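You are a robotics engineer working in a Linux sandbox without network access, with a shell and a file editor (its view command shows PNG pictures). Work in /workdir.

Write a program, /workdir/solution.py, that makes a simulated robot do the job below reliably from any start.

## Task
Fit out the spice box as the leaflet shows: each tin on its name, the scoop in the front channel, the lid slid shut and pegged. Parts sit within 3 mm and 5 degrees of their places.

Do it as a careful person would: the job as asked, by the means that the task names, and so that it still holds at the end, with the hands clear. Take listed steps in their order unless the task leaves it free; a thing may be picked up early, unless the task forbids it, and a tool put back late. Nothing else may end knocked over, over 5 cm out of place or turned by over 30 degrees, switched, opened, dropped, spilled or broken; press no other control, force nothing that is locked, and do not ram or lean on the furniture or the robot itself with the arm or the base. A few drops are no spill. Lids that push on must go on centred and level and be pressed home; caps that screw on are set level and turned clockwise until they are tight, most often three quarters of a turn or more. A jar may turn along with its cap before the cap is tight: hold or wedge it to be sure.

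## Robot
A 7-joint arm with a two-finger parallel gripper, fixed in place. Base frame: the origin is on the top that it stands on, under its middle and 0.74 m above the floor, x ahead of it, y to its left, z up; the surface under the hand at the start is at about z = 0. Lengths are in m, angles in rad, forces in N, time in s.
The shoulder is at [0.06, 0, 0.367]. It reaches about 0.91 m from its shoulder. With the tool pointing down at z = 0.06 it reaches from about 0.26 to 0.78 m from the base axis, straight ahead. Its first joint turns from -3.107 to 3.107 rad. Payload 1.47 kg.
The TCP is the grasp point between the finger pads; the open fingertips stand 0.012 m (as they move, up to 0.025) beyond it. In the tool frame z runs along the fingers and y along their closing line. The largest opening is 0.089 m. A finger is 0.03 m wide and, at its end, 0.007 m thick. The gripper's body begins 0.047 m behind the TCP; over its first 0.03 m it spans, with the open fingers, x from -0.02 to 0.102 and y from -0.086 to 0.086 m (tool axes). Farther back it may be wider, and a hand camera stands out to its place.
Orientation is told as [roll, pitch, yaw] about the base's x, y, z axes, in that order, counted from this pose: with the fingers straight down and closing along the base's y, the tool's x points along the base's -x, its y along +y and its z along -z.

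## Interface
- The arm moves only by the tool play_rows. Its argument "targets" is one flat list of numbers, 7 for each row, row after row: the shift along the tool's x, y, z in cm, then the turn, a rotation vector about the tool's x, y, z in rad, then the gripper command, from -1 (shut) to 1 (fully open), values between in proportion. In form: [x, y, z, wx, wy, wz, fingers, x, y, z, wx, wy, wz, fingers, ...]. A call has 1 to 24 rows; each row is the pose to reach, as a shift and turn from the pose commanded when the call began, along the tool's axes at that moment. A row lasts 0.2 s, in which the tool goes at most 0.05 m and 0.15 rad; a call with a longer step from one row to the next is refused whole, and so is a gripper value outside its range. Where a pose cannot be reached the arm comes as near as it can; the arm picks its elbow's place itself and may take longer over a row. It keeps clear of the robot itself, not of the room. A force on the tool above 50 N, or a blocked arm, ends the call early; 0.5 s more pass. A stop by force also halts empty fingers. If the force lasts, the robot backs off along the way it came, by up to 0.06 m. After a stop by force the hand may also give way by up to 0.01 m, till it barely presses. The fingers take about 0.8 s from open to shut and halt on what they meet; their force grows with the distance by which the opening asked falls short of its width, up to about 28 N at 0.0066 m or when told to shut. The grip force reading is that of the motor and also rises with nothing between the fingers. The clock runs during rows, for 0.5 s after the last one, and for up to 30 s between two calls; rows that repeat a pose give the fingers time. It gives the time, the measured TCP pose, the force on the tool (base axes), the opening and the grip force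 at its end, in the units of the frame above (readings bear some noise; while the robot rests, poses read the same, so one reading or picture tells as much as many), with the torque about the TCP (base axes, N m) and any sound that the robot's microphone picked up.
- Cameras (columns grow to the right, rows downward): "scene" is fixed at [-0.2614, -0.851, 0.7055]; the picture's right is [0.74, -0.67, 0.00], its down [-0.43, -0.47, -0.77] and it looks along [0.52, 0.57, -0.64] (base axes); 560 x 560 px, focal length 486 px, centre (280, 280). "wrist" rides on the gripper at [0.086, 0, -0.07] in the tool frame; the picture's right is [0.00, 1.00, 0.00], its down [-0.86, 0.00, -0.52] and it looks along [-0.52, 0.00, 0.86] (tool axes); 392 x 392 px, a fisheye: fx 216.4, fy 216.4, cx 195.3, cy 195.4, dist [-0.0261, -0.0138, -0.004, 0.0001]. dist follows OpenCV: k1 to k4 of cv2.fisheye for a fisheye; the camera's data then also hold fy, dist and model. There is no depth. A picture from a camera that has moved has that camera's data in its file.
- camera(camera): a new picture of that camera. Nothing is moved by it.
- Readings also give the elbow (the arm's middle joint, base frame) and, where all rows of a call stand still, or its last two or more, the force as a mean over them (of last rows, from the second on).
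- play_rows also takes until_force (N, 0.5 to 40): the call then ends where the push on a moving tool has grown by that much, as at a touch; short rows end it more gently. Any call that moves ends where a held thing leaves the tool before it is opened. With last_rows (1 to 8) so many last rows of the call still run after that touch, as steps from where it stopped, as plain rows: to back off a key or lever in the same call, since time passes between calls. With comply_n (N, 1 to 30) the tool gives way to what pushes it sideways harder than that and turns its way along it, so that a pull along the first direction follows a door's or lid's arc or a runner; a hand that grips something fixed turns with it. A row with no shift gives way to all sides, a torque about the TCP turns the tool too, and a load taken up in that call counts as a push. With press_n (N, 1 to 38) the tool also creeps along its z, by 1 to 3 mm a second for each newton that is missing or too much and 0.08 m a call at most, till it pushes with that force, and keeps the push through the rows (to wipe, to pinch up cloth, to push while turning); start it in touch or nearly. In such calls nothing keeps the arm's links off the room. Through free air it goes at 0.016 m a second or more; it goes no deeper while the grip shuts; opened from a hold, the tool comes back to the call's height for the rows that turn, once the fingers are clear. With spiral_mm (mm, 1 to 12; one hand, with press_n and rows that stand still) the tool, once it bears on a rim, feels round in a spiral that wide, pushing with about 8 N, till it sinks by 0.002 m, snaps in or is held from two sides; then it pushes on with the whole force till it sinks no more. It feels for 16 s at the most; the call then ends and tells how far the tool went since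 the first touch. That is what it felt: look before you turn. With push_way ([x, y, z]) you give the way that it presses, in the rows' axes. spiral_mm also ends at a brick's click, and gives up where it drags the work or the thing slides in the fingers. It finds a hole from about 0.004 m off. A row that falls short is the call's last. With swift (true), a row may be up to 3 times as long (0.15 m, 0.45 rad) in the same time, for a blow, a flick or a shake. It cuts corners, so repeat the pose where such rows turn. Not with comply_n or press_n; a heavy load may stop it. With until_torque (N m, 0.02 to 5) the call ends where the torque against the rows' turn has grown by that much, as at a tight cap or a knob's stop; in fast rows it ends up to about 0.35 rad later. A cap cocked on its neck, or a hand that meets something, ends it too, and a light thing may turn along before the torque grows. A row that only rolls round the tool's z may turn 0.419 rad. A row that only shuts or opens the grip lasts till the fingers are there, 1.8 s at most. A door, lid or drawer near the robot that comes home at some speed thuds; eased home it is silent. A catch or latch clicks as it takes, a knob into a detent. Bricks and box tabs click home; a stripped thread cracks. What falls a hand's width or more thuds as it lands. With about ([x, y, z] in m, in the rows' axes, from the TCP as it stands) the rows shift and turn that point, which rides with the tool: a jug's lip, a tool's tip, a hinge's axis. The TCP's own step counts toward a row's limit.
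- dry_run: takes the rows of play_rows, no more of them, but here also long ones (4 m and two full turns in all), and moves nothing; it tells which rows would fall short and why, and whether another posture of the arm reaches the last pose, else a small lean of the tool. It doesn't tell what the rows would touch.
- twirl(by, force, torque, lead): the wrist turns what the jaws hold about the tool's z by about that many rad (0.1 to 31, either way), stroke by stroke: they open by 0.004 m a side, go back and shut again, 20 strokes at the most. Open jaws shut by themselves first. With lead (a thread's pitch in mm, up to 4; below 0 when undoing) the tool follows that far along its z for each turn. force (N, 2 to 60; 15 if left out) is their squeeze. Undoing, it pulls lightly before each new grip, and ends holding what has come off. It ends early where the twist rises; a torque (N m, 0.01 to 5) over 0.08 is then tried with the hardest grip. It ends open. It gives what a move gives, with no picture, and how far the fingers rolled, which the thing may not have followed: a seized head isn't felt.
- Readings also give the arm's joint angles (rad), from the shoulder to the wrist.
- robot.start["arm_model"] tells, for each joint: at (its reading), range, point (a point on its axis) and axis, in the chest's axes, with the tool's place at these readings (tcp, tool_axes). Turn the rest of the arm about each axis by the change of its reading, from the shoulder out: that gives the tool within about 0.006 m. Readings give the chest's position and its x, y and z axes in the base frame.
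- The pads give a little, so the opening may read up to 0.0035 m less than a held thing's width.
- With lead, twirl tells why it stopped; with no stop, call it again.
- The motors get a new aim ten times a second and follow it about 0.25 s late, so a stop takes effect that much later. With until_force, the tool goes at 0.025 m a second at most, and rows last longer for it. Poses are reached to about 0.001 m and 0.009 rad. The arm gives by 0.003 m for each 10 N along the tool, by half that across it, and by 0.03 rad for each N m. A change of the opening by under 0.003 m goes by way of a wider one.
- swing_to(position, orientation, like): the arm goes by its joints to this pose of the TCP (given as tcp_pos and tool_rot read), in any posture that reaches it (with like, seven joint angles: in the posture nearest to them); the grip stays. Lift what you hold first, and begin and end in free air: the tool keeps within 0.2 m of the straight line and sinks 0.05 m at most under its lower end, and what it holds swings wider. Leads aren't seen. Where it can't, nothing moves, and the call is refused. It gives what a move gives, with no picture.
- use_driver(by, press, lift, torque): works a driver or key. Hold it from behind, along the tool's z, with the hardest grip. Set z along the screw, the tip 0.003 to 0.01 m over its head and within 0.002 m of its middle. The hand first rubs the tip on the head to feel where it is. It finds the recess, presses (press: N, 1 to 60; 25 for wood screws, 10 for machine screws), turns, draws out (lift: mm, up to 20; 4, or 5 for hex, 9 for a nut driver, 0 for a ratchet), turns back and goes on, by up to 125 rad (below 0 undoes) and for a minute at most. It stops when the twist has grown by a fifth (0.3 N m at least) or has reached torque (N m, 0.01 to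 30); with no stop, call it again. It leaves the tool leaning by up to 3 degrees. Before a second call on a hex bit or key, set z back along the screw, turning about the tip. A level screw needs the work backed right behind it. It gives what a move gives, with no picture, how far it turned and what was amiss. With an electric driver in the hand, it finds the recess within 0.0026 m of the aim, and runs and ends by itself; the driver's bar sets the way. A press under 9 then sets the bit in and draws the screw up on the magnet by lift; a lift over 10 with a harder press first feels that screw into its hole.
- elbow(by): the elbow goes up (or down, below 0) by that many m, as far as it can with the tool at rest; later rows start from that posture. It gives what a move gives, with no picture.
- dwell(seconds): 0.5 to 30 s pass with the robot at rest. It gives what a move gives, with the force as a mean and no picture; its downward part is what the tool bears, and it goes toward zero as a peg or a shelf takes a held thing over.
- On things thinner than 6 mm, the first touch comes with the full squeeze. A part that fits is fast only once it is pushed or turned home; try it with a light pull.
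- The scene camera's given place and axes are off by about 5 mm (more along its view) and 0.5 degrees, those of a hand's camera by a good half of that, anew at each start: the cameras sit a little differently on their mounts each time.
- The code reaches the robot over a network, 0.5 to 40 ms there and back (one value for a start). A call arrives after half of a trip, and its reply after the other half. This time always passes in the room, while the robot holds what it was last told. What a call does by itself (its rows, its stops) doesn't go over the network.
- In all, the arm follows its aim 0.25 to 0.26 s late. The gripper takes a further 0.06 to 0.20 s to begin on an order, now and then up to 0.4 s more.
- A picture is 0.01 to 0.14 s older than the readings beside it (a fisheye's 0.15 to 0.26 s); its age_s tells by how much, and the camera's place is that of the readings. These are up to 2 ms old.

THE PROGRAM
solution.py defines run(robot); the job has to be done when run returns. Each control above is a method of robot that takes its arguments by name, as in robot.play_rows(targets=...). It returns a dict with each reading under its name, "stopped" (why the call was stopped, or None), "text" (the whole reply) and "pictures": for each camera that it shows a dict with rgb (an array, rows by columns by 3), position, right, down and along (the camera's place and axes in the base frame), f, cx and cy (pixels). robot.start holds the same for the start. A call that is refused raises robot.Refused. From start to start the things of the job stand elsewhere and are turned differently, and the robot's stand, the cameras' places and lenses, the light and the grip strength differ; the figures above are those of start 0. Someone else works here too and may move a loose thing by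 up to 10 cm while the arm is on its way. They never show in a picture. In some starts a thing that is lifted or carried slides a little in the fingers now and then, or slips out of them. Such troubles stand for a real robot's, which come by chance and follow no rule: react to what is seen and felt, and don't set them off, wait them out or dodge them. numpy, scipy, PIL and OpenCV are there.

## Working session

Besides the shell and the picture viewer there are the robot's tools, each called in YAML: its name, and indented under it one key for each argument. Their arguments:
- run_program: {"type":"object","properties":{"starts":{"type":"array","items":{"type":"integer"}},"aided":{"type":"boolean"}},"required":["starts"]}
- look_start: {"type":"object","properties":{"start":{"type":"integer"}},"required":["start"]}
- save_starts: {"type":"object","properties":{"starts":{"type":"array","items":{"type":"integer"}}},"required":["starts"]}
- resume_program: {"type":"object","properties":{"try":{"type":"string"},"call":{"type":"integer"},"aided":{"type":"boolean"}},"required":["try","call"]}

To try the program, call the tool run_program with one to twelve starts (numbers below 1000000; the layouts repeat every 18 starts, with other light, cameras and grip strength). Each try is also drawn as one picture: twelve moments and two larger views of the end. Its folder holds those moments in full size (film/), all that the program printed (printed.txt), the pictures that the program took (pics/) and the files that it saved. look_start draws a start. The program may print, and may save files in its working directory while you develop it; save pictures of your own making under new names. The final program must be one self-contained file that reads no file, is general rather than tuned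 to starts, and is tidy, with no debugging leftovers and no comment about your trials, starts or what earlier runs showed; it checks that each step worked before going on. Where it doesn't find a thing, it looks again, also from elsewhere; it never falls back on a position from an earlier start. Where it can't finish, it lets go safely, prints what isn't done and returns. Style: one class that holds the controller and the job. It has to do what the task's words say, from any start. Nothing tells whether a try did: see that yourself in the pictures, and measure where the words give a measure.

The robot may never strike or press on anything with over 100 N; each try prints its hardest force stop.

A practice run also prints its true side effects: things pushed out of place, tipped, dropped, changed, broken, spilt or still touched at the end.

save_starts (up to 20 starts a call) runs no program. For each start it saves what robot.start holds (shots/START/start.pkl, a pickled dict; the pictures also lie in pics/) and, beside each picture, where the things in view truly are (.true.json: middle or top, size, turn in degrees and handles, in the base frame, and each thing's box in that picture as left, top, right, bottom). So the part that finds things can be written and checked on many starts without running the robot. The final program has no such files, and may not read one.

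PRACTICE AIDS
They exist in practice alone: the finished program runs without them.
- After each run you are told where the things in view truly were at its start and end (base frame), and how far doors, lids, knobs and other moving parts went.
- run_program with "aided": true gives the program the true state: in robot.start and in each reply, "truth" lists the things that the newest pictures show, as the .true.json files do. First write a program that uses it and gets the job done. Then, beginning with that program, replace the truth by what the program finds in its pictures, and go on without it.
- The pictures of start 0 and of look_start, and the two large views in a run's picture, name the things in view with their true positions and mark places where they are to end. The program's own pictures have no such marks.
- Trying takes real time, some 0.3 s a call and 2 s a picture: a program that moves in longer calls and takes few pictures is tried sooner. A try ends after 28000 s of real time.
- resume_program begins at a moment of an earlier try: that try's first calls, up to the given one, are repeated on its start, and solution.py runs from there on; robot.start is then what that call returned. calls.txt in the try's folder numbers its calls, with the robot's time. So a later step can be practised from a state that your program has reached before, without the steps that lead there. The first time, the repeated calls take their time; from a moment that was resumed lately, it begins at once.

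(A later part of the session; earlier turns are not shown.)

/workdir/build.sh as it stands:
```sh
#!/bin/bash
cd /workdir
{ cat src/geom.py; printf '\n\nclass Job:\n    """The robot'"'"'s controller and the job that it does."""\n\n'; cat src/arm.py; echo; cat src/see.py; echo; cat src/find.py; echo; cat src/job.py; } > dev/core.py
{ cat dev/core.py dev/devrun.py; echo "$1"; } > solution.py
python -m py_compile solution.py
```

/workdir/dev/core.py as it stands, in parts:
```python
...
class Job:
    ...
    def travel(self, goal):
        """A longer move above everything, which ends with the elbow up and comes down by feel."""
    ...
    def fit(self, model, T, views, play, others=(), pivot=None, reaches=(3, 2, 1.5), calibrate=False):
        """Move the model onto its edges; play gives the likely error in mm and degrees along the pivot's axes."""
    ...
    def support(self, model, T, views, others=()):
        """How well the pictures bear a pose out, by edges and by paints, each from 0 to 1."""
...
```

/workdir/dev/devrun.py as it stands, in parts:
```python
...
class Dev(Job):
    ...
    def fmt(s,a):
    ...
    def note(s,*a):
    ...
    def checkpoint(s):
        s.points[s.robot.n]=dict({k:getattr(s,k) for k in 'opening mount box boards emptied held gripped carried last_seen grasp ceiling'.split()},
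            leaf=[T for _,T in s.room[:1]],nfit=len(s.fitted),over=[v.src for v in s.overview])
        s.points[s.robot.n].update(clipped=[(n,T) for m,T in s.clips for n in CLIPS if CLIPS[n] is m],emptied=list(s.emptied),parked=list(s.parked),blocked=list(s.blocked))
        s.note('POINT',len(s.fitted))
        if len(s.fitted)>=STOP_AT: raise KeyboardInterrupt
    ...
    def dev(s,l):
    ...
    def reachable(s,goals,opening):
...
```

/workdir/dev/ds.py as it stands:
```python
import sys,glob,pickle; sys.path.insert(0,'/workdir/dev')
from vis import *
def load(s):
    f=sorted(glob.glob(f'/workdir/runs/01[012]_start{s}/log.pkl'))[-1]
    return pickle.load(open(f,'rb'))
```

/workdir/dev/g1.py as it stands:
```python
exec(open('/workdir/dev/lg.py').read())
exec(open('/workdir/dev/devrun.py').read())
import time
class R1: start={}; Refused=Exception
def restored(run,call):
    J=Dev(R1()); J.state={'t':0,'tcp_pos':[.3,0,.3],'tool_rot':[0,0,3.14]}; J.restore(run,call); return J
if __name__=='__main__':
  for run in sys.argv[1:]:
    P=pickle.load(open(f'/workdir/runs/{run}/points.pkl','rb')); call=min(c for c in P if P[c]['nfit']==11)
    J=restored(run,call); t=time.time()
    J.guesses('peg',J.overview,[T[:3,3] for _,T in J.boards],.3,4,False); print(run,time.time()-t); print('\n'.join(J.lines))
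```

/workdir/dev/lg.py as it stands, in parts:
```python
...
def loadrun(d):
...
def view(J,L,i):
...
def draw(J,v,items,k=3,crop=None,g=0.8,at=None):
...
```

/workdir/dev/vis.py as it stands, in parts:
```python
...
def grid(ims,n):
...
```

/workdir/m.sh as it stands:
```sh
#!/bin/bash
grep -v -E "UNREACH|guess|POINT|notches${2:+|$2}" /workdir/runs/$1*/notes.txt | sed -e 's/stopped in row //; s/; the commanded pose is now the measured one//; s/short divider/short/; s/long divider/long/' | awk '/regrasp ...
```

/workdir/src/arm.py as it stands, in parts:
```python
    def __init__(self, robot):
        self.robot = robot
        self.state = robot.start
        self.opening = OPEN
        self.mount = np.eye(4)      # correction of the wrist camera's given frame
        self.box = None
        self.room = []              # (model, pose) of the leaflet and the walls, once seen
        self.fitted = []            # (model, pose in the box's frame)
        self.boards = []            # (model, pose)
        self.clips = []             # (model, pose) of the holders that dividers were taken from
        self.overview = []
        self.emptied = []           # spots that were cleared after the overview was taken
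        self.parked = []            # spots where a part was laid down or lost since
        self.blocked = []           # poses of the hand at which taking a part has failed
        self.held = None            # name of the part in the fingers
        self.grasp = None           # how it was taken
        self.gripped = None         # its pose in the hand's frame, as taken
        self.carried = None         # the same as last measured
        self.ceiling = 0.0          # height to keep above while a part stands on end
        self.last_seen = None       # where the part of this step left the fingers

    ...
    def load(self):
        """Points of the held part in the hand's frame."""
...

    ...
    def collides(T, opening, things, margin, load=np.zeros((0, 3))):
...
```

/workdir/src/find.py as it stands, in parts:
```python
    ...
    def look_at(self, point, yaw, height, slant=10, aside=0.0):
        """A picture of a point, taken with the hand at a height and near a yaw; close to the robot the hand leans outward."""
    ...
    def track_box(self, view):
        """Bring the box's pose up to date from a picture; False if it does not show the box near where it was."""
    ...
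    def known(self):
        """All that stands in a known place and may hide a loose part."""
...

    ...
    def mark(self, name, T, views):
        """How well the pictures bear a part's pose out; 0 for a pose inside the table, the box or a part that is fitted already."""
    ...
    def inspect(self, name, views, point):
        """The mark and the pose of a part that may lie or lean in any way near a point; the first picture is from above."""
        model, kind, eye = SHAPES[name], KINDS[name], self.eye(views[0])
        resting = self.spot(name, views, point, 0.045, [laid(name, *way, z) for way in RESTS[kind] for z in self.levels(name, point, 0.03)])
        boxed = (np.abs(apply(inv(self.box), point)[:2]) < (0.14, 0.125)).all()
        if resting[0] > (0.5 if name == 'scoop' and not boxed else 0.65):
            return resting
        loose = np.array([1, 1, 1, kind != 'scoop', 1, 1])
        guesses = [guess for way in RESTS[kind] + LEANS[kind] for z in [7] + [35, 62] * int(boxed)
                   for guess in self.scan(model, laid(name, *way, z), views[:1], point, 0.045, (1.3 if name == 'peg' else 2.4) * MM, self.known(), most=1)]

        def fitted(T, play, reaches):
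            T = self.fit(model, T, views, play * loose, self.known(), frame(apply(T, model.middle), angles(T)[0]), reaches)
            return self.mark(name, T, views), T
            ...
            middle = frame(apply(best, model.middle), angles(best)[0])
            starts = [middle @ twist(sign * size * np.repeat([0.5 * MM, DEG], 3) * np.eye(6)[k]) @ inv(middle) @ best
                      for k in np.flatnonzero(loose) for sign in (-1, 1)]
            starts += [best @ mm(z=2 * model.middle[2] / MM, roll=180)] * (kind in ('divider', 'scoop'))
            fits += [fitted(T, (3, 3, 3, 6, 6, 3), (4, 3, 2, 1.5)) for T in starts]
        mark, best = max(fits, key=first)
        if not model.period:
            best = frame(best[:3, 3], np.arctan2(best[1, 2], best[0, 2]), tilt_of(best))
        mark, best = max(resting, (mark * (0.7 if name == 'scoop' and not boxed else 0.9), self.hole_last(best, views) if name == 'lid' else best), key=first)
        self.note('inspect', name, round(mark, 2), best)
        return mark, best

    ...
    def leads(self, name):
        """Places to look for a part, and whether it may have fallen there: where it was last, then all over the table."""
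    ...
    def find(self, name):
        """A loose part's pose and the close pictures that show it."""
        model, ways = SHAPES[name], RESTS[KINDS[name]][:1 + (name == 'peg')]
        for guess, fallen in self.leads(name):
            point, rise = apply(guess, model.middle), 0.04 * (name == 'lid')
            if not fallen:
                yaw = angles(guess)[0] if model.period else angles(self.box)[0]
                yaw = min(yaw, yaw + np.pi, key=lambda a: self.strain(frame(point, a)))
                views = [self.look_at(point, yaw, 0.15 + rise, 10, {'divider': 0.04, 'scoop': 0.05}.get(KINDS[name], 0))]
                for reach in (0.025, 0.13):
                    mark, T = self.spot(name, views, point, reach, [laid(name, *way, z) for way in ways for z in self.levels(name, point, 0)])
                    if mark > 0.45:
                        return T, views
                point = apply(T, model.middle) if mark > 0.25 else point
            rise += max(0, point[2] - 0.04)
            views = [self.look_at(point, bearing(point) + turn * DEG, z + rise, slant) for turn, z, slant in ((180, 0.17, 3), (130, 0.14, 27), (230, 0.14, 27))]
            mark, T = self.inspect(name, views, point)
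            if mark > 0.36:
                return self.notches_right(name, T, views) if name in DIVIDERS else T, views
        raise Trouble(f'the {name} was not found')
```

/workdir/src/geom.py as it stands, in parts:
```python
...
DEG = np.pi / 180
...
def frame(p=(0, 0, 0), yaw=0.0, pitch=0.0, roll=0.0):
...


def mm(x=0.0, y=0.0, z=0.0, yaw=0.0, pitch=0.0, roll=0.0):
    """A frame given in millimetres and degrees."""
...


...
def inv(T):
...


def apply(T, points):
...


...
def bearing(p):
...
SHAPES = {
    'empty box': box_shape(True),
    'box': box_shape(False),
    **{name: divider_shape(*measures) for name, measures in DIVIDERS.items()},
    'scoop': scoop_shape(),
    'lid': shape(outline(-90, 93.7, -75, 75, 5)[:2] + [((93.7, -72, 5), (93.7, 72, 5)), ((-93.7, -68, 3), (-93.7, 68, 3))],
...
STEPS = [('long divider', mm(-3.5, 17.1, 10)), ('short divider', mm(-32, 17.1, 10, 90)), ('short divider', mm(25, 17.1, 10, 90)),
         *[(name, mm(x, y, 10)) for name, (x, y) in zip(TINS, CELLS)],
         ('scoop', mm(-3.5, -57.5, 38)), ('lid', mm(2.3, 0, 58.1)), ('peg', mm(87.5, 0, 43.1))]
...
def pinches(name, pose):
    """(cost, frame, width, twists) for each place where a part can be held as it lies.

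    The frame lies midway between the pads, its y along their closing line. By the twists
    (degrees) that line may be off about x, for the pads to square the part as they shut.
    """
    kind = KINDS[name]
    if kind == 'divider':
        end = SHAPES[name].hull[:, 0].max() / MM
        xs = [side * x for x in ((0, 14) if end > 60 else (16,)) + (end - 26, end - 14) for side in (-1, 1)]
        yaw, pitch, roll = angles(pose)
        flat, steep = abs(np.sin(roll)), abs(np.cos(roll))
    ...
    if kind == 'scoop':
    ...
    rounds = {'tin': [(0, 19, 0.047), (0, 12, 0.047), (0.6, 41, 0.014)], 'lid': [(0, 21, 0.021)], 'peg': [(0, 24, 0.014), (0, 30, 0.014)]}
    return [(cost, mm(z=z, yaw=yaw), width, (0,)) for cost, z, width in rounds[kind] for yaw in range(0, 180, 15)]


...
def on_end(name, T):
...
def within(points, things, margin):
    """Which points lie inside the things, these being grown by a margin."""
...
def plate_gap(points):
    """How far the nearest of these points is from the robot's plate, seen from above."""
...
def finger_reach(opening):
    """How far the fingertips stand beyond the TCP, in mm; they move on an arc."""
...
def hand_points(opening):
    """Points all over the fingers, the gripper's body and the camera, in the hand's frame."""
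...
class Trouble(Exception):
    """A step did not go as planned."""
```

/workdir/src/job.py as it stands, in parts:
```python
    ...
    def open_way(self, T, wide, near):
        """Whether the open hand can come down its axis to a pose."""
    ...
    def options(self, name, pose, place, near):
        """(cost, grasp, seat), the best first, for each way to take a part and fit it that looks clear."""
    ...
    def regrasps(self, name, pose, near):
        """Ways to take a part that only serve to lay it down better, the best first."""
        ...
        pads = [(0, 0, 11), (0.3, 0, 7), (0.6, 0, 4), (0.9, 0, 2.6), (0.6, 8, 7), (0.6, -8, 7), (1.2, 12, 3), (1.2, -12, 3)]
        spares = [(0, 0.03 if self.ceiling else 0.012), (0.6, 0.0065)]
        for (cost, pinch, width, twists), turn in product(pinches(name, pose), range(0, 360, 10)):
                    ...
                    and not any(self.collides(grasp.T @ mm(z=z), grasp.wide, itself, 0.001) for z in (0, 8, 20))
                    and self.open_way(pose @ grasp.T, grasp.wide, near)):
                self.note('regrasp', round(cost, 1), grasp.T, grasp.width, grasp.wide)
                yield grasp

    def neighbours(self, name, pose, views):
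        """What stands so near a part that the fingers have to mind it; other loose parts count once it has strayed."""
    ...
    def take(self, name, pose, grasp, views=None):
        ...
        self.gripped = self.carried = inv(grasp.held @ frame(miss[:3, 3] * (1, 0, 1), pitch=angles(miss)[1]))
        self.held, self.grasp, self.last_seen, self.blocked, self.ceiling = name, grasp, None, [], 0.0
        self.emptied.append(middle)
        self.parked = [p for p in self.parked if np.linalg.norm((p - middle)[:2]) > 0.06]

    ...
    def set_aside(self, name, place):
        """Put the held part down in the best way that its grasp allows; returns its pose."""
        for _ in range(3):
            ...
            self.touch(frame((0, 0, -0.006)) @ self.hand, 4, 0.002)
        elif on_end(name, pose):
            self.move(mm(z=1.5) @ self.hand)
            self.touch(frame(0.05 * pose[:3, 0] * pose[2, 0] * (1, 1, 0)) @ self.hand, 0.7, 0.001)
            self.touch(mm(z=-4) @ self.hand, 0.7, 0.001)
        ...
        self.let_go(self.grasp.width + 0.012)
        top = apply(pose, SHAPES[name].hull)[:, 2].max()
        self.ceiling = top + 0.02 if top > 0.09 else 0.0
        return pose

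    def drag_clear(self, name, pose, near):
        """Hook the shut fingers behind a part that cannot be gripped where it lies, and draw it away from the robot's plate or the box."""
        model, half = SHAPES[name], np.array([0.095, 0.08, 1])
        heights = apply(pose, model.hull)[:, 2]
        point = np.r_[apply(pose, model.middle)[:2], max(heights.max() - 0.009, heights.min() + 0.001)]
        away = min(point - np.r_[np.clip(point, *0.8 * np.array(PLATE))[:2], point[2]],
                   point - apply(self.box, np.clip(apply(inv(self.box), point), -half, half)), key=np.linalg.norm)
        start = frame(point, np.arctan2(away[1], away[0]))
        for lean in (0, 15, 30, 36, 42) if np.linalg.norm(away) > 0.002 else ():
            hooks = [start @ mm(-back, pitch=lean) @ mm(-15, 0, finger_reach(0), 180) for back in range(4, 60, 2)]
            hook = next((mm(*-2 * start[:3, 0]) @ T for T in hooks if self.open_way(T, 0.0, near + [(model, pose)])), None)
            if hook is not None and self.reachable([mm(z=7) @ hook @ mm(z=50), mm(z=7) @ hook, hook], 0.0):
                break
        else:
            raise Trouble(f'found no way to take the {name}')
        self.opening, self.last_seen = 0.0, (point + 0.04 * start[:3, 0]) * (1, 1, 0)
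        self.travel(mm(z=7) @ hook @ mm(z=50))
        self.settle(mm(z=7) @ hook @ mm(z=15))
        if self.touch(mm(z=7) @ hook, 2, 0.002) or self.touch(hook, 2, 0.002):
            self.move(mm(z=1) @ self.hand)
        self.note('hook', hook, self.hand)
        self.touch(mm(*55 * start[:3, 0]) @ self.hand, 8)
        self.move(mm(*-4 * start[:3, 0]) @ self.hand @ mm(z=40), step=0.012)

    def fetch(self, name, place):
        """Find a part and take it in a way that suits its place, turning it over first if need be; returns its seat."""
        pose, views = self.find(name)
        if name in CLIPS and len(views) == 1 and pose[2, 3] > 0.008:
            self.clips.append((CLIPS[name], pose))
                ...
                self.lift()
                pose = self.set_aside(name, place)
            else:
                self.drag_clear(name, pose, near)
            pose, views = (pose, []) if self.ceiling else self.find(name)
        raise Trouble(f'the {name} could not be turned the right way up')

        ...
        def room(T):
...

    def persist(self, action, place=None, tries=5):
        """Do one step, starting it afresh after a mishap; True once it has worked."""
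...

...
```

View /workdir/v/a.png

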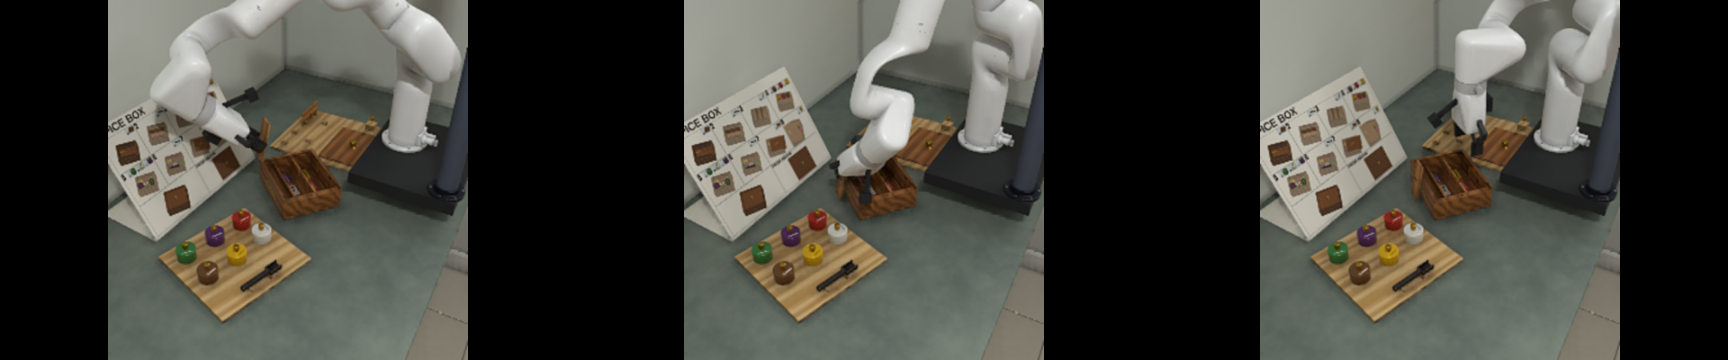

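```bash
cd /workdir; python - <<'E'
import re
def sub(f,a,b,n=1):
    s=open(f).read(); assert s.count(a)>=1,(f,a); open(f,'w').write(s.replace(a,b) if n==0 else s.replace(a,b,n))
sub('src/arm.py',"        self.ceiling = 0.0          # height to keep above while a part stands on end\n",
"        self.standing = None        # pose of a divider that was stood on end\n        self.ceiling = 0.0          # height to keep above meanwhile\n")
sub('src/job.py',"""                    and self.open_way(pose @ grasp.T, grasp.wide, near)):
""","""                    and not any(self.collides(pose @ grasp.T, w, self.known(), 0.0015) for w in (grasp.width, round((grasp.width + grasp.wide) / 2, 4)))
                    and self.open_way(pose @ grasp.T, grasp.wide, near)):
""")
sub('src/job.py',"""        self.held, self.grasp, self.last_seen, self.blocked, self.ceiling = name, grasp, None, [], 0.0
""","""        self.held, self.grasp, self.blocked = name, grasp, []
        self.last_seen, self.standing, self.ceiling = None, None, 0.0
""")
sub('src/job.py',"""        top = apply(pose, SHAPES[name].hull)[:, 2].max()
        self.ceiling = top + 0.02 if top > 0.09 else 0.0
        return pose
""","""        if on_end(name, pose):
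            self.standing, self.ceiling = pose, apply(pose, SHAPES[name].hull)[:, 2].max() + 0.02
""")
sub('src/job.py','''in the best way that its grasp allows; returns its pose."""''','''in the best way that its grasp allows."""''')
sub('src/job.py',"                pose = self.set_aside(name, place)\n","                self.set_aside(name, place)\n")
sub('src/job.py',"            pose, views = (pose, []) if self.ceiling else self.find(name)\n","            pose, views = self.find(name)\n")
sub('src/job.py',"0.03 if self.ceiling else 0.012","0.02 if on_end(name, pose) else 0.012")
sub('src/find.py',"""        for guess, fallen in self.leads(name):
""","""        if self.standing is not None:
            point = apply(self.standing, model.middle)
            views = [self.look_at(point, bearing(point) + turn * DEG, 0.17, 25) for turn in (130, 230)]
            self.track_box(views[1])
            T = self.fit(model, self.standing, views, (2, 2, 1, 2, 2, 2), self.known(), frame(point), (5, 3, 2, 1.5))
            self.note('standing', self.mark(name, T, views), T)
            if self.mark(name, T, views) > 0.3:
                return T, views
            self.standing = None
        for guess, fallen in self.leads(name):
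""")
sub('dev/devrun.py',"grasp ceiling'","grasp ceiling standing'")
E
./build.sh; cat > /tmp/t.py <<'E'
exec(open('/workdir/dev/g1.py').read().rsplit('if __name__',1)[0])
J=restored('034_start2',272); L=pickle.load(open('/workdir/runs/034_start2/log.pkl','rb'))
name='short divider'; model=SHAPES[name]
for idx in ((10,11),(9,10),(8,)):
    views=[J.dev(L[i]) for i in idx]; print(J.track_box(views[-1]),fmt(J.box))
    S=mm(355.5,279.1,55.2,-129.1,-78,89.3); point=apply(S,model.middle)
    T=J.fit(model,S,views,(2,2,1,2,2,2),J.known(),frame(point),(5,3,2,1.5)); print(fmt(T),apply(T,model.middle),J.mark(name,T,views),J.support(model,T,views,J.known()))
J.lines=[]
for g in islice(J.regrasps(name,T,J.neighbours(name,T,views)),8): print(fmt(T@g.T), apply(T@g.T,hand_points(g.width))[:,2].min())
print('\n'.join(J.lines))
E
python /tmp/t.py
```

```text
True <271.5 242.6 0.0|140.2 0.0 0.0>
<356.7 280.8 55.6|-131.7 -76.8 92.0> [0.33980749 0.29490923 0.05542847] 0.27939965161825586 (np.float32(0.5437972), np.float64(0.5137938448541874))
True <271.1 242.5 0.0|140.3 0.0 0.0>
<355.6 279.8 54.5|-131.4 -78.4 92.8> [0.33847411 0.29356599 0.05427271] 0.3640972213583966 (np.float32(0.6435821), np.float64(0.5657354643169441))
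True <271.6 242.8 0.0|140.2 0.0 0.0>
<357.6 281.4 55.6|-131.4 -78.9 92.4> [0.34054012 0.295238   0.05546537] 0.5056372543771852 (np.float32(0.8666667), np.float64(0.5834275958544453))
<316.7 302.5 103.4|-52.0 -49.2 17.1> 0.04349960074631469
<327.1 293.6 105.2|-48.2 -39.6 14.4> 0.06350479301706716
<317.8 301.1 105.1|-48.2 -39.6 14.4> 0.0634088003263692
<328.5 292.1 106.6|-45.4 -29.8 12.8> 0.07615021076365548
<319.2 299.7 106.5|-45.4 -29.8 12.8> 0.07605421807295752
<314.0 304.0 105.9|-52.0 -49.2 17.1> 0.045998464556367274
<324.7 294.8 108.2|-48.2 -39.6 14.4> 0.06649146703734132
<315.4 302.3 108.1|-48.2 -39.6 14.4> 0.06639547434664336
   0 c272 v-1 regrasp 2.1 <49.0 0.0 44.7|0.0 40.0 0.0> 0.0048 0.0248
   0 c272 v-1 regrasp 2.1 <50.7 0.0 31.0|0.0 50.0 0.0> 0.0048 0.0248
   0 c272 v-1 regrasp 2.1 <50.7 0.0 43.0|0.0 50.0 0.0> 0.0048 0.0248
   0 c272 v-1 regrasp 2.3 <52.1 0.0 29.0|0.0 60.0 0.0> 0.0048 0.0248
   0 c272 v-1 regrasp 2.3 <52.1 0.0 41.0|0.0 60.0 0.0> 0.0048 0.0248
   0 c272 v-1 regrasp 2.4 <51.6 0.0 47.8|0.0 40.0 0.0> 0.0048 0.0248
   0 c272 v-1 regrasp 2.4 <53.8 0.0 33.6|0.0 50.0 0.0> 0.0048 0.0248
   0 c272 v-1 regrasp 2.4 <53.8 0.0 45.6|0.0 50.0 0.0> 0.0048 0.0248
```

```bash
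cd /workdir; cat > /tmp/t.py <<'E'
exec(open('/workdir/dev/g1.py').read().rsplit('if __name__',1)[0])
J=restored('034_start2',272); L=pickle.load(open('/workdir/runs/034_start2/log.pkl','rb'))
name='short divider'; model=SHAPES[name]
for idx in ((10,11),(9,10)):
  views=[J.dev(L[i]) for i in idx]; J.track_box(views[-1])
  for d in (0,-25,25,45,60):
    S=J.box@mm(d)@inv(J.box)@mm(355.5,279.1,55.2,-129.1,-78,89.3); point=apply(S,model.middle)
    T=J.fit(model,S,views,(2,2,1,2,2,2),J.known(),frame(point),(5,3,2,1.5)); print(d,fmt(T),J.support(model,T,views,J.known()))
E
python /tmp/t.py
sed -i "s/if self.mark(name, T, views) > 0.3:/if self.mark(name, T, views) > 0.22:/" src/find.py
./build.sh "GIVE_UP=3; STOP_AT=2; RESUME=('031_start2',173); CLIPPED=[('long divider',mm(355.8,-45.7,10,90.1)),('short divider',mm(415.9,24.5,10,90.1))]"
```

```text
0 <356.7 280.8 55.6|-131.7 -76.8 92.0> (np.float32(0.5437972), np.float64(0.5137938448541874))
-25 <373.8 263.7 55.1|-129.7 -77.6 87.5> (np.float32(0.28957617), np.float64(0.3320521244127228))
25 <336.5 295.1 54.5|-121.0 -79.0 81.6> (np.float32(0.27721208), np.float64(0.33530198575585146))
45 <319.9 309.1 54.7|-119.6 -79.0 81.3> (np.float32(0.34823608), np.float32(0.34178773))
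60 <309.5 315.8 54.8|-128.9 -80.8 88.3> (np.float32(0.28507987), np.float64(0.14787875995543798))
0 <355.6 279.8 54.5|-131.4 -78.4 92.8> (np.float32(0.6435821), np.float64(0.5657354643169441))
-25 <374.1 263.2 53.9|-121.8 -77.8 80.9> (np.float32(0.42958257), np.float64(0.3815319622611795))
25 <336.6 295.4 54.0|-124.6 -78.2 86.2> (np.float32(0.49129143), np.float64(0.3751875631386802))
45 <318.0 309.0 56.6|-127.3 -78.1 88.2> (np.float32(0.6592118), np.float32(0.4131534))
60 <309.9 315.2 56.5|-143.3 -78.1 103.0> (np.float32(0.59548855), np.float64(0.20993022946702736))
```

resume_program:
  try: "031_start2"
  call: 173
  aided: true

```text
start 2: the program ran to its end; ended at 652 s after 217 calls; force stops 0; side effects: none; picture: runs/035_start2/film.png
truly, at the start (base frame, m): spice box middle [0.248, 0.191, 0.035], turned -178.0 degrees; long divider middle [0.356, -0.047, 0.032], turned -90.0 degrees; short divider middle [0.416, 0.023, 0.032], turned -90.0 degrees; short divider middle [0.416, -0.117, 0.032], turned -90.0 degrees; turmeric tin middle [0.271, 0.54, 0.033], turned -92.0 degrees; chilli tin middle [0.327, 0.435, 0.033], turned -110.0 degrees; cumin tin middle [0.297, 0.618, 0.033], turned -101.0 degrees; kokum tin middle [0.352, 0.513, 0.033], turned -119.0 degrees; salt tin middle [0.258, 0.451, 0.033], turned -33.0 degrees; coriander tin middle [0.378, 0.591, 0.033], turned -128.0 degrees; spice scoop middle [0.191, 0.566, 0.022], turned -108.0 degrees; sliding lid middle [0.219, -0.023, 0.024], turned -90.0 degrees; lid peg middle [0.223, -0.192, 0.018], turned 159.0 degrees; tin board middle [0.281, 0.537, 0.008], turned -108.0 degrees; spice box leaflet middle [0.565, 0.365, 0.133], turned -93.0 degrees
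truly, at the end (base frame, m): spice box middle [0.268, 0.24, 0.035], turned 140.0 degrees; long divider middle [0.26, 0.225, 0.032], turned -40.0 degrees; short divider middle [0.282, 0.206, 0.032], turned -130.0 degrees; short divider middle [0.416, -0.117, 0.032], turned -90.0 degrees; turmeric tin middle [0.271, 0.54, 0.033], turned -92.0 degrees; chilli tin middle [0.327, 0.435, 0.033], turned -110.0 degrees; cumin tin middle [0.297, 0.618, 0.033], turned -101.0 degrees; kokum tin middle [0.352, 0.513, 0.033], turned -119.0 degrees; salt tin middle [0.258, 0.451, 0.033], turned -33.0 degrees; coriander tin middle [0.378, 0.591, 0.033], turned -128.0 degrees; spice scoop middle [0.191, 0.566, 0.022], turned -108.0 degrees; sliding lid middle [0.219, -0.023, 0.024], turned -90.0 degrees; lid peg middle [0.223, -0.192, 0.018], turned 159.0 degrees; divider board middle [0.291, -0.047, 0.016], turned -90.0 degrees; spice box leaflet middle [0.565, 0.365, 0.133], turned -93.0 degrees; tin board middle [0.281, 0.537, 0.008], turned -108.0 degrees
Mishap: the fingers did not close on the short divider.
fitted 2
```

```bash
cd /workdir; ./m.sh 035 | tail -32
```

```text
 243 c174 v-1 STOP 1: the held thing left the tool <416.5 46.2 99.2|89.7 -0.1 -0.2>
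 261 c188 v3 spot short 0.47 <417.3 23.2 12.4|-89.9 0.0 90.0>
 261 c188 v3 inspect short 0.75 <415.6 23.4 28.1|-89.9 -0.0 110.7>
 261 c188 v3 regrasp 12.7 <-8.1 17.1 15.5|151.6 10.2 108.2> 0.0428 0.0548 #1
 298 c197 v3 grip short 0.043 <1.5 0.3 -0.7|0.1 -0.0 -0.1> True q [ 0.3  0.5 -0.4  2.5  1.3  0.7  0.3]
 300 c201 v3 park 10.5 0.3 <539.6 -36.4 17.3|80.0 0.0 110.0> <558.1 -49.5 28.1|-100.4 -30.0 0.9>
 323 c207 v3 laid <540.1 -37.0 17.9|79.9 -0.1 109.9> q [ 0.3  0.8 -0.2  1.9 -0.6  0.7 -0.8]
 348 c224 v7 spot short 0.87 <537.3 -34.9 2.4|80.6 0.0 90.0>
 348 c224 v7 regrasp 7.0 <-0.2 26.1 22.0|150.0 -0.0 90.0> 0.044 0.056 #1
 379 c240 v7 grip short 0.0219 <0.3 1.4 3.6|-0.0 -0.0 0.2> False q [ 0.1  0.8  0.   1.9 -0.8  0.8 -0.7]
 379 c240 v7 TROUBLE the fingers did not close on the short
 405 c258 v11 spot short 0.89 <527.2 -31.5 2.4|80.3 -0.0 90.0>
 405 c258 v11 regrasp 7.0 <0.2 26.1 22.0|30.0 -0.0 -90.0> 0.044 0.056 #1
 433 c268 v11 grip short 0.0435 <0.7 -0.6 -0.0|-0.4 0.0 0.1> True q [-0.5  0.7  0.3  2.   0.7  0.6  0.8]
 435 c272 v11 park 4.9 10.0 <324.7 311.5 53.3|50.1 78.0 90.0> <358.2 317.3 58.1|50.1 48.0 -0.0>
 460 c282 v11 laid <321.3 308.2 53.7|49.3 78.0 89.1> q [ 1.   1.  -0.2  1.4  0.1  1.6  3. ]
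 477 c293 v13 standing 0.6995887 <321.5 309.4 53.9|49.7 78.3 89.8>
 477 c293 v13 regrasp 2.1 <-49.0 0.0 32.7|180.0 40.0 0.0> 0.0048 0.0248 #1
 505 c306 v13 grip short 0.0049 <0.1 -0.1 0.1|-0.2 -0.1 0.2> False q [ 0.5  0.5 -0.1  2.3  1.1  1.1  0.1]
 507 c310 v13 park 0.6 2.1 <560.0 40.0 0.0|100.0 0.0 0.0> <568.5 -8.4 32.7|-80.0 39.9 0.0>
 539 c320 v13 laid <559.7 39.2 -0.4|100.1 -0.2 -0.2> q [-0.   0.9 -0.3  1.7  1.   1.2 -2.7]
 570 c339 v17 spot short 0.79 <559.4 40.5 0.0|100.2 0.0 0.0>
 570 c340 v17 take short 0.1 <555.5 62.2 50.0|100.2 0.0 0.0>
 584 c344 v18 spot short 0.78 <559.2 40.6 0.0|100.3 0.0 0.0>
 602 c355 v18 grip short 0.0051 <-0.5 0.2 1.2|0.2 0.4 -0.1> False
 612 c362 v19 truth [-0.8 -0.1  0.2] tilt 0 exp 0 w 5.1
 624 c369 v19 gauge 2.7 -0.1
 636 c376 v19 wall -0.7 -0.8
 640 c379 v19 down short <-0.1 0.9 38.7|-0.1 -0.2 0.0>
 644 c381 v19 home <-0.7 -0.4 6.1|-0.1 -0.0 -0.3>
 646 c383 v19 home <0.3 0.2 -0.2|-0.1 -0.0 -0.3>
 652 c390 v20 seated short 1.0 0.74 <0.3 -0.0 -0.1|-0.0 0.0 0.0>
```

```bash
cd /workdir; sed -i 's/def persist(self, action, place=None, tries=5)/def persist(self, action, place=None, tries=8)/' src/job.py; ./build.sh "GIVE_UP=3; RESUME=('031_start16',536)"
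```

```text
(no output)
```

resume_program:
  try: "031_start16"
  call: 536
  aided: true

```text
start 16: the program ran to its end; ended at 965 s after 78 calls; force stops 0; side effects: none; picture: runs/036_start16/film.png
truly, at the start (base frame, m): spice box middle [0.314, 0.098, 0.035], turned -25.0 degrees; long divider middle [0.608, -0.022, 0.032], turned -44.0 degrees; short divider middle [0.6, 0.07, 0.032], turned -44.0 degrees; short divider middle [0.7, -0.028, 0.032], turned -44.0 degrees; turmeric tin middle [0.156, 0.334, 0.033], turned -21.0 degrees; chilli tin middle [0.272, 0.353, 0.033], turned -39.0 degrees; cumin tin middle [0.086, 0.375, 0.033], turned 155.0 degrees; kokum tin middle [0.207, 0.402, 0.033], turned -48.0 degrees; salt tin middle [0.221, 0.285, 0.033], turned -12.0 degrees; coriander tin middle [0.141, 0.451, 0.033], turned -57.0 degrees; spice scoop middle [0.105, 0.266, 0.022], turned -37.0 degrees; sliding lid middle [0.495, -0.103, 0.024], turned -44.0 degrees; lid peg middle [0.624, -0.235, 0.007], turned 148.0 degrees; divider board middle [0.562, -0.068, 0.016], turned -44.0 degrees; spice box leaflet middle [0.454, 0.419, 0.133], turned -44.0 degrees
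truly, at the end (base frame, m): spice box middle [0.311, 0.095, 0.035], turned -25.0 degrees; sliding lid middle [0.312, 0.093, 0.072], turned -25.0 degrees; lid peg middle [0.622, -0.22, 0.007], turned 139.0 degrees; divider board middle [0.562, -0.069, 0.016], turned -44.0 degrees
Mishap: the peg slipped out of the fingers.
Mishap: found no way to take the peg.
Mishap: found no way to take the peg.
fitted 11
```

```bash
cd /workdir; ./m.sh 036 | tail -32
```

```text
 852 c553 v4 spot peg 0.43 <625.4 -244.9 10.0|0.0 0.0 0.0>
 852 c553 v4 spot peg 0.35 <607.0 -268.6 17.0|0.0 90.0 -57.4>
 864 c562 v7 spot peg 0.47 <633.0 -219.8 7.0|0.0 90.0 122.7>
 864 c562 v7 inspect peg 0.49 <632.0 -219.3 5.2|-113.3 72.4 0.0>
 864 c562 v7 near block <583.4 -202.6 10.0|46.7 0.0 0.0>
 864 c562 v7 regrasp 1.2 <-17.6 4.7 40.5|165.0 60.0 0.0> 0.014 0.026 #1
 888 c571 v7 grip peg 0.0129 <0.0 0.3 -1.8|-0.4 0.3 -0.1> False q [-0.2  1.2 -0.4  1.1  0.6  1.2  1.3]
 890 c573 v7 STOP 2: the held thing left the tool <623.6 -251.9 67.2|58.8 -11.1 14.4> q [-0.2  1.1 -0.4  1.1  0.6  1.3  1.3]
 890 c573 v7 TROUBLE the peg slipped out of the fingers
 912 c588 v11 spot peg 0.48 <632.1 -206.6 7.0|0.0 90.0 129.0>
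 912 c588 v11 inspect peg 0.48 <632.1 -206.6 7.0|0.0 90.0 129.0>
 912 c588 v11 near block <583.3 -202.7 10.0|46.7 0.0 0.0>
 912 c588 v11 TROUBLE found no way to take the peg
 953 c605 v16 spot peg 0.43 <621.3 -227.9 10.0|0.0 0.0 0.0>
 953 c605 v16 spot peg 0.42 <621.3 -227.9 10.0|0.0 0.0 0.0>
 965 c614 v19 spot peg 0.39 <631.3 -207.3 7.0|0.0 90.0 128.5>
 965 c614 v19 inspect peg 0.53 <632.9 -207.9 12.4|47.4 76.2 180.0>
 965 c614 v19 near block <583.3 -202.8 10.0|47.0 0.0 0.0>
 965 c614 v19 TROUBLE found no way to take the peg
```

```bash
cd /workdir; ./m.sh 036 | head -8; grep -c UNREACH runs/036_start16/notes.txt; grep UNREACH runs/036_start16/notes.txt | head -5 | cut -c1-420; cat > /tmp/t.py <<'E'
exec(open('/workdir/dev/lg.py').read())
J,L=loadrun('036_start16'); ims=[]
for i,T in ((5,mm(633,-219.8,7,0,90,122.7)),(6,mm(632,-219.3,5.2,-113.3,72.4)),(7,mm(632,-219.3,5.2,-113.3,72.4)),(9,mm(632.1,-206.6,7,0,90,129)),(10,mm(632.1,-206.6,7,0,90,129)),(11,mm(632.1,-206.6,7,0,90,129))):
    v=view(J,L,i); ims.append(draw(J,v,[(SHAPES['peg'],T)],k=4,crop=190))
    print(i,[t for t in L[i]['truth'] if 'peg' in t['name']])
cv2.imwrite('v/a.png',grid(ims,3))
E
python /tmp/t.py
```

```text
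 852 c553 v4 spot peg 0.43 <625.4 -244.9 10.0|0.0 0.0 0.0>
 852 c553 v4 spot peg 0.35 <607.0 -268.6 17.0|0.0 90.0 -57.4>
 864 c562 v7 spot peg 0.47 <633.0 -219.8 7.0|0.0 90.0 122.7>
 864 c562 v7 inspect peg 0.49 <632.0 -219.3 5.2|-113.3 72.4 0.0>
 864 c562 v7 near block <583.4 -202.6 10.0|46.7 0.0 0.0>
 864 c562 v7 regrasp 1.2 <-17.6 4.7 40.5|165.0 60.0 0.0> 0.014 0.026 #1
 888 c571 v7 grip peg 0.0129 <0.0 0.3 -1.8|-0.4 0.3 -0.1> False q [-0.2  1.2 -0.4  1.1  0.6  1.2  1.3]
 890 c573 v7 STOP 2: the held thing left the tool <623.6 -251.9 67.2|58.8 -11.1 14.4> q [-0.2  1.1 -0.4  1.1  0.6  1.3  1.3]
0
5 [{'name': 'lid peg', 'centre': [0.624, -0.235, 0.007], 'size': [0.014, 0.014, 0.036], 'yaw': 148.0, 'tilt': 90, 'foot_top_z': [-0.003, 0.016]}]
6 [{'name': 'lid peg', 'centre': [0.624, -0.235, 0.007], 'size': [0.014, 0.014, 0.036], 'yaw': 148.0, 'tilt': 90, 'foot_top_z': [-0.003, 0.016]}]
7 [{'name': 'lid peg', 'centre': [0.624, -0.235, 0.007], 'size': [0.014, 0.014, 0.036], 'yaw': 148.0, 'tilt': 90, 'foot_top_z': [-0.003, 0.016]}]
9 [{'name': 'lid peg', 'centre': [0.622, -0.22, 0.007], 'size': [0.014, 0.014, 0.036], 'yaw': 139.0, 'tilt': 90, 'foot_top_z': [-0.002, 0.016]}]
10 [{'name': 'lid peg', 'centre': [0.622, -0.22, 0.007], 'size': [0.014, 0.014, 0.036], 'yaw': 139.0, 'tilt': 90, 'foot_top_z': [-0.002, 0.016]}]
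11 [{'name': 'lid peg', 'centre': [0.622, -0.22, 0.007], 'size': [0.014, 0.014, 0.036], 'yaw': 139.0, 'tilt': 90, 'foot_top_z': [-0.002, 0.016]}]
```

View /workdir/v/a.png

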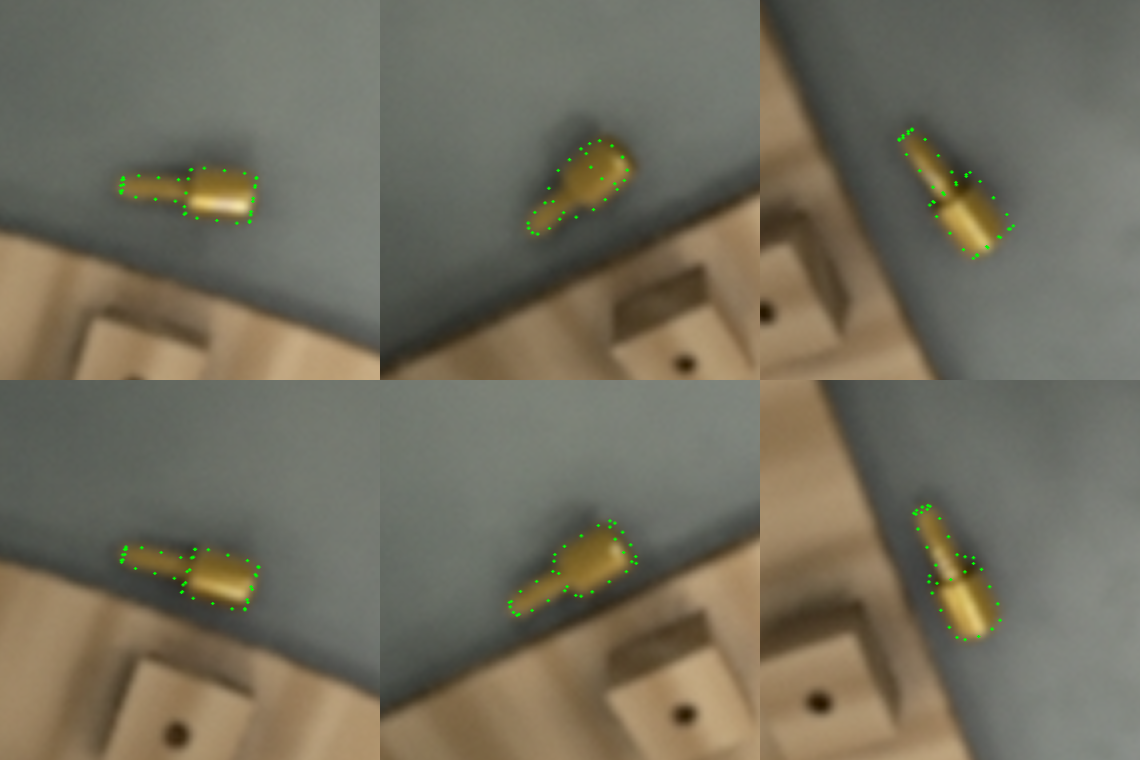

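```bash
cd /workdir; cat > dev/sub.py <<'E'
def sub(f,a,b,n=1):
    f='/workdir/'+f; s=open(f).read(); assert s.count(a)>=1,(f,a); open(f,'w').write(s.replace(a,b) if n==0 else s.replace(a,b,n))
def between(f,a,z,b):
    f='/workdir/'+f; s=open(f).read(); i=s.index(a); j=s.index(z,i); open(f,'w').write(s[:i]+b+s[j:])
E
python - <<'E'
exec(open('/workdir/dev/sub.py').read())
sub('src/find.py',"        if resting[0] > (0.5 if name == 'scoop' and not boxed else 0.65):",
"        # The pictures tell little about the lean of a small, shiny part, and outside the box it seldom has one.\n        slight = name in ('scoop', 'peg') and not boxed\n        if resting[0] > (0.5 if slight else 0.65):")
sub('src/find.py',"(0.7 if name == 'scoop' and not boxed else 0.9)","(0.7 if slight else 0.9)")
sub('src/geom.py',"""    return [(cost, mm(z=z, yaw=yaw), width, (0,)) for cost, z, width in rounds[kind] for yaw in range(0, 180, 15)]
""","""    lengthwise = [(1.5, mm(z=18, roll=90), 0.036, (0,))] * (kind == 'peg')
    return [(cost, mm(z=z, yaw=yaw), width, (0,)) for cost, z, width in rounds[kind] for yaw in range(0, 180, 15)] + lengthwise
""")
between('src/job.py',"    def drag_clear(","        self.travel(mm(z=7) @ hook @ mm(z=50))",'''    def drag_clear(self, name, pose, near):
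        """Hook the shut fingers behind a part that cannot be gripped where it lies, and draw it toward free room."""
        model = SHAPES[name]
        hull, middle = apply(pose, model.hull), apply(pose, model.middle)
        low, top = hull[:, 2].min(), hull[:, 2].max()
        beside = [thing for thing in near + self.room if not within(np.array([[*middle[:2], low - 0.004]]), [thing], 0)[0]]

        def crowding(yaw):
            way = [hull + far * frame(yaw=yaw)[:3, 0] for far in (0.015, 0.035, 0.055)]
            return (sum(within(points, beside, margin).mean() for points in way for margin in (0, 0.012, 0.03))
                    + 60 * max(0, 0.08 - plate_gap(way[-1])))

        yaws = sorted(np.arange(0, 360, 20) * DEG, key=crowding)[:3]
        for z, yaw, lean in product((max(top - 0.009, low + 0.001), top - 0.003), yaws, (0, 15, 30, 36, 42)):
            start = frame((*middle[:2], z), yaw)
            hooks = [start @ mm(-back, pitch=lean) @ mm(-15, 0, finger_reach(0), 180) for back in range(4, 60, 2)]
            hook = next((mm(*-2 * start[:3, 0]) @ T for T in hooks if self.open_way(T, 0.0, near + [(model, pose)])), None)
            if hook is not None and self.reachable([mm(z=7) @ hook @ mm(z=50), mm(z=7) @ hook, hook], 0.0):
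                break
        else:
            raise Trouble(f'found no way to take the {name}')
        self.opening, self.last_seen = 0.0, (middle + 0.04 * start[:3, 0]) * (1, 1, 0)
''')
E
./build.sh "GIVE_UP=3; RESUME=('031_start16',536)"
cat > /tmp/t.py <<'E'
exec(open('/workdir/dev/g1.py').read().rsplit('if __name__',1)[0])
P=pickle.load(open('/workdir/runs/036_start16/points.pkl','rb')); print(list(P))
J=restored('036_start16',588); L=pickle.load(open('/workdir/runs/036_start16/log.pkl','rb'))
name='peg'
for idx in ((5,6,7),(9,10,11),(17,18,19)):
    views=[J.dev(L[i]) for i in idx]; J.lines=[]
    m,T=J.inspect(name,views,np.array([.623,-.228,.007])); near=J.neighbours(name,T,views)
    print(m,fmt(T),[(round(c,1),fmt(T@g.T)) for c,g,s in J.options(name,T,STEPS[11][1],near)[:2]])
    for g in islice(J.regrasps(name,T,near),2): print('  ',fmt(T@g.T),g.width,g.wide)
print([ (fmt(T),m.blocks[0,1]) for m,T in J.boards])
E
python /tmp/t.py
```

```text
[536, 573, 588, 614]
0.4883549 <632.7 -219.7 7.0|0.0 90.0 122.0> []
0.47946608 <632.0 -206.7 7.0|0.0 90.0 129.0> []
0.4122128 <632.9 -207.9 12.6|47.1 75.4 180.0> []
[('<577.1 -77.8 0.0|-44.0 0.0 0.0>', array([0.15548109, 0.16319374, 0.009     ])), ('<166.9 343.6 0.0|-36.4 0.0 0.0>', array([0.13343594, 0.12758869, 0.009     ]))]
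```

```bash
cd /workdir; cat dev/sc.py | head -30; ls runs | tr '\n' ' '; python - <<'E'
import pickle
L=pickle.load(open('/workdir/runs/036_start16/log.pkl','rb'))
print([t for t in L[0]['truth']+L[2]['truth'] if 'board' in t['name']])
E
```

```text
exec(open('/workdir/dev/r1.py').read().split("if __name__")[0])
import warnings,time; warnings.filterwarnings('ignore',message='Gimbal')
from ds import load
CAL=pickle.load(open('/workdir/dev/cals.pkl','rb'))
def dsviews(tag):
    for s in range(18,36):
        L,T=load(s); J=Job(R0()); J.note=lambda *a:0; J.mount,J.box=CAL[s]
        V=[J.develop(l['pic'],l['hand'],l['width']) for l in L if l['tag']==tag]
        if V: yield s,J,V,[t for t in T if t['name']==tag]
if __name__=='__main__':
    ims=[]
    for s,J,V,ts in dsviews('spice scoop'):
        t=ts[0]; T=frame([*t['centre'][:2],0.016],np.radians(t['yaw']))
        print(s%18,[np.round(apply(inv(T),J.eye(v))*1e3) for v in V])
        im=rect(J,V[0],T,-65,65,-20,20,12,4); cv2.putText(im,str(s%18),(30,50),0,.7,(0,0,255),2); ims.append(im)
    cv2.imwrite('v/a.png',grid(ims,3))
002_start5 003_start0 004_start0 005_start0 006_start9 007_start9 008_start9 009_start9 010_start18 010_start20 011_start19 011_start21 011_start22 011_start23 011_start24 011_start25 011_start26 011_start27 012_start28 012_start29 012_start30 012_start31 012_start32 012_start33 012_start34 012_start35 013_start11 013_start9 014_start9 015_start16 015_start2 015_start7 015_start9 016_start1 016_start3 016_start4 016_start8 017_start0 017_start1 018_start0 018_start1 018_start4 019_start0 019_start1 020_start0 021_start0 022_start0 023_start0 024_start0 025_start0 026_start0 027_start0 028_start0 029_start0 030_start0 031_start16 031_start2 031_start5 031_start9 032_start2 033_start2 034_start2 035_start2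 036_start16 [{'name': 'divider board', 'centre': [0.562, -0.069, 0.016], 'size': [0.27, 0.32, 0.031], 'yaw': -44.0, 'tilt': 0, 'foot_top_z': [0.0, 0.031]}, {'name': 'tin board', 'centre': [0.162, 0.342, 0.008], 'size': [0.26, 0.25, 0.016], 'yaw': -37.0, 'tilt': 0, 'foot_top_z': [0.0, 0.016]}]
```

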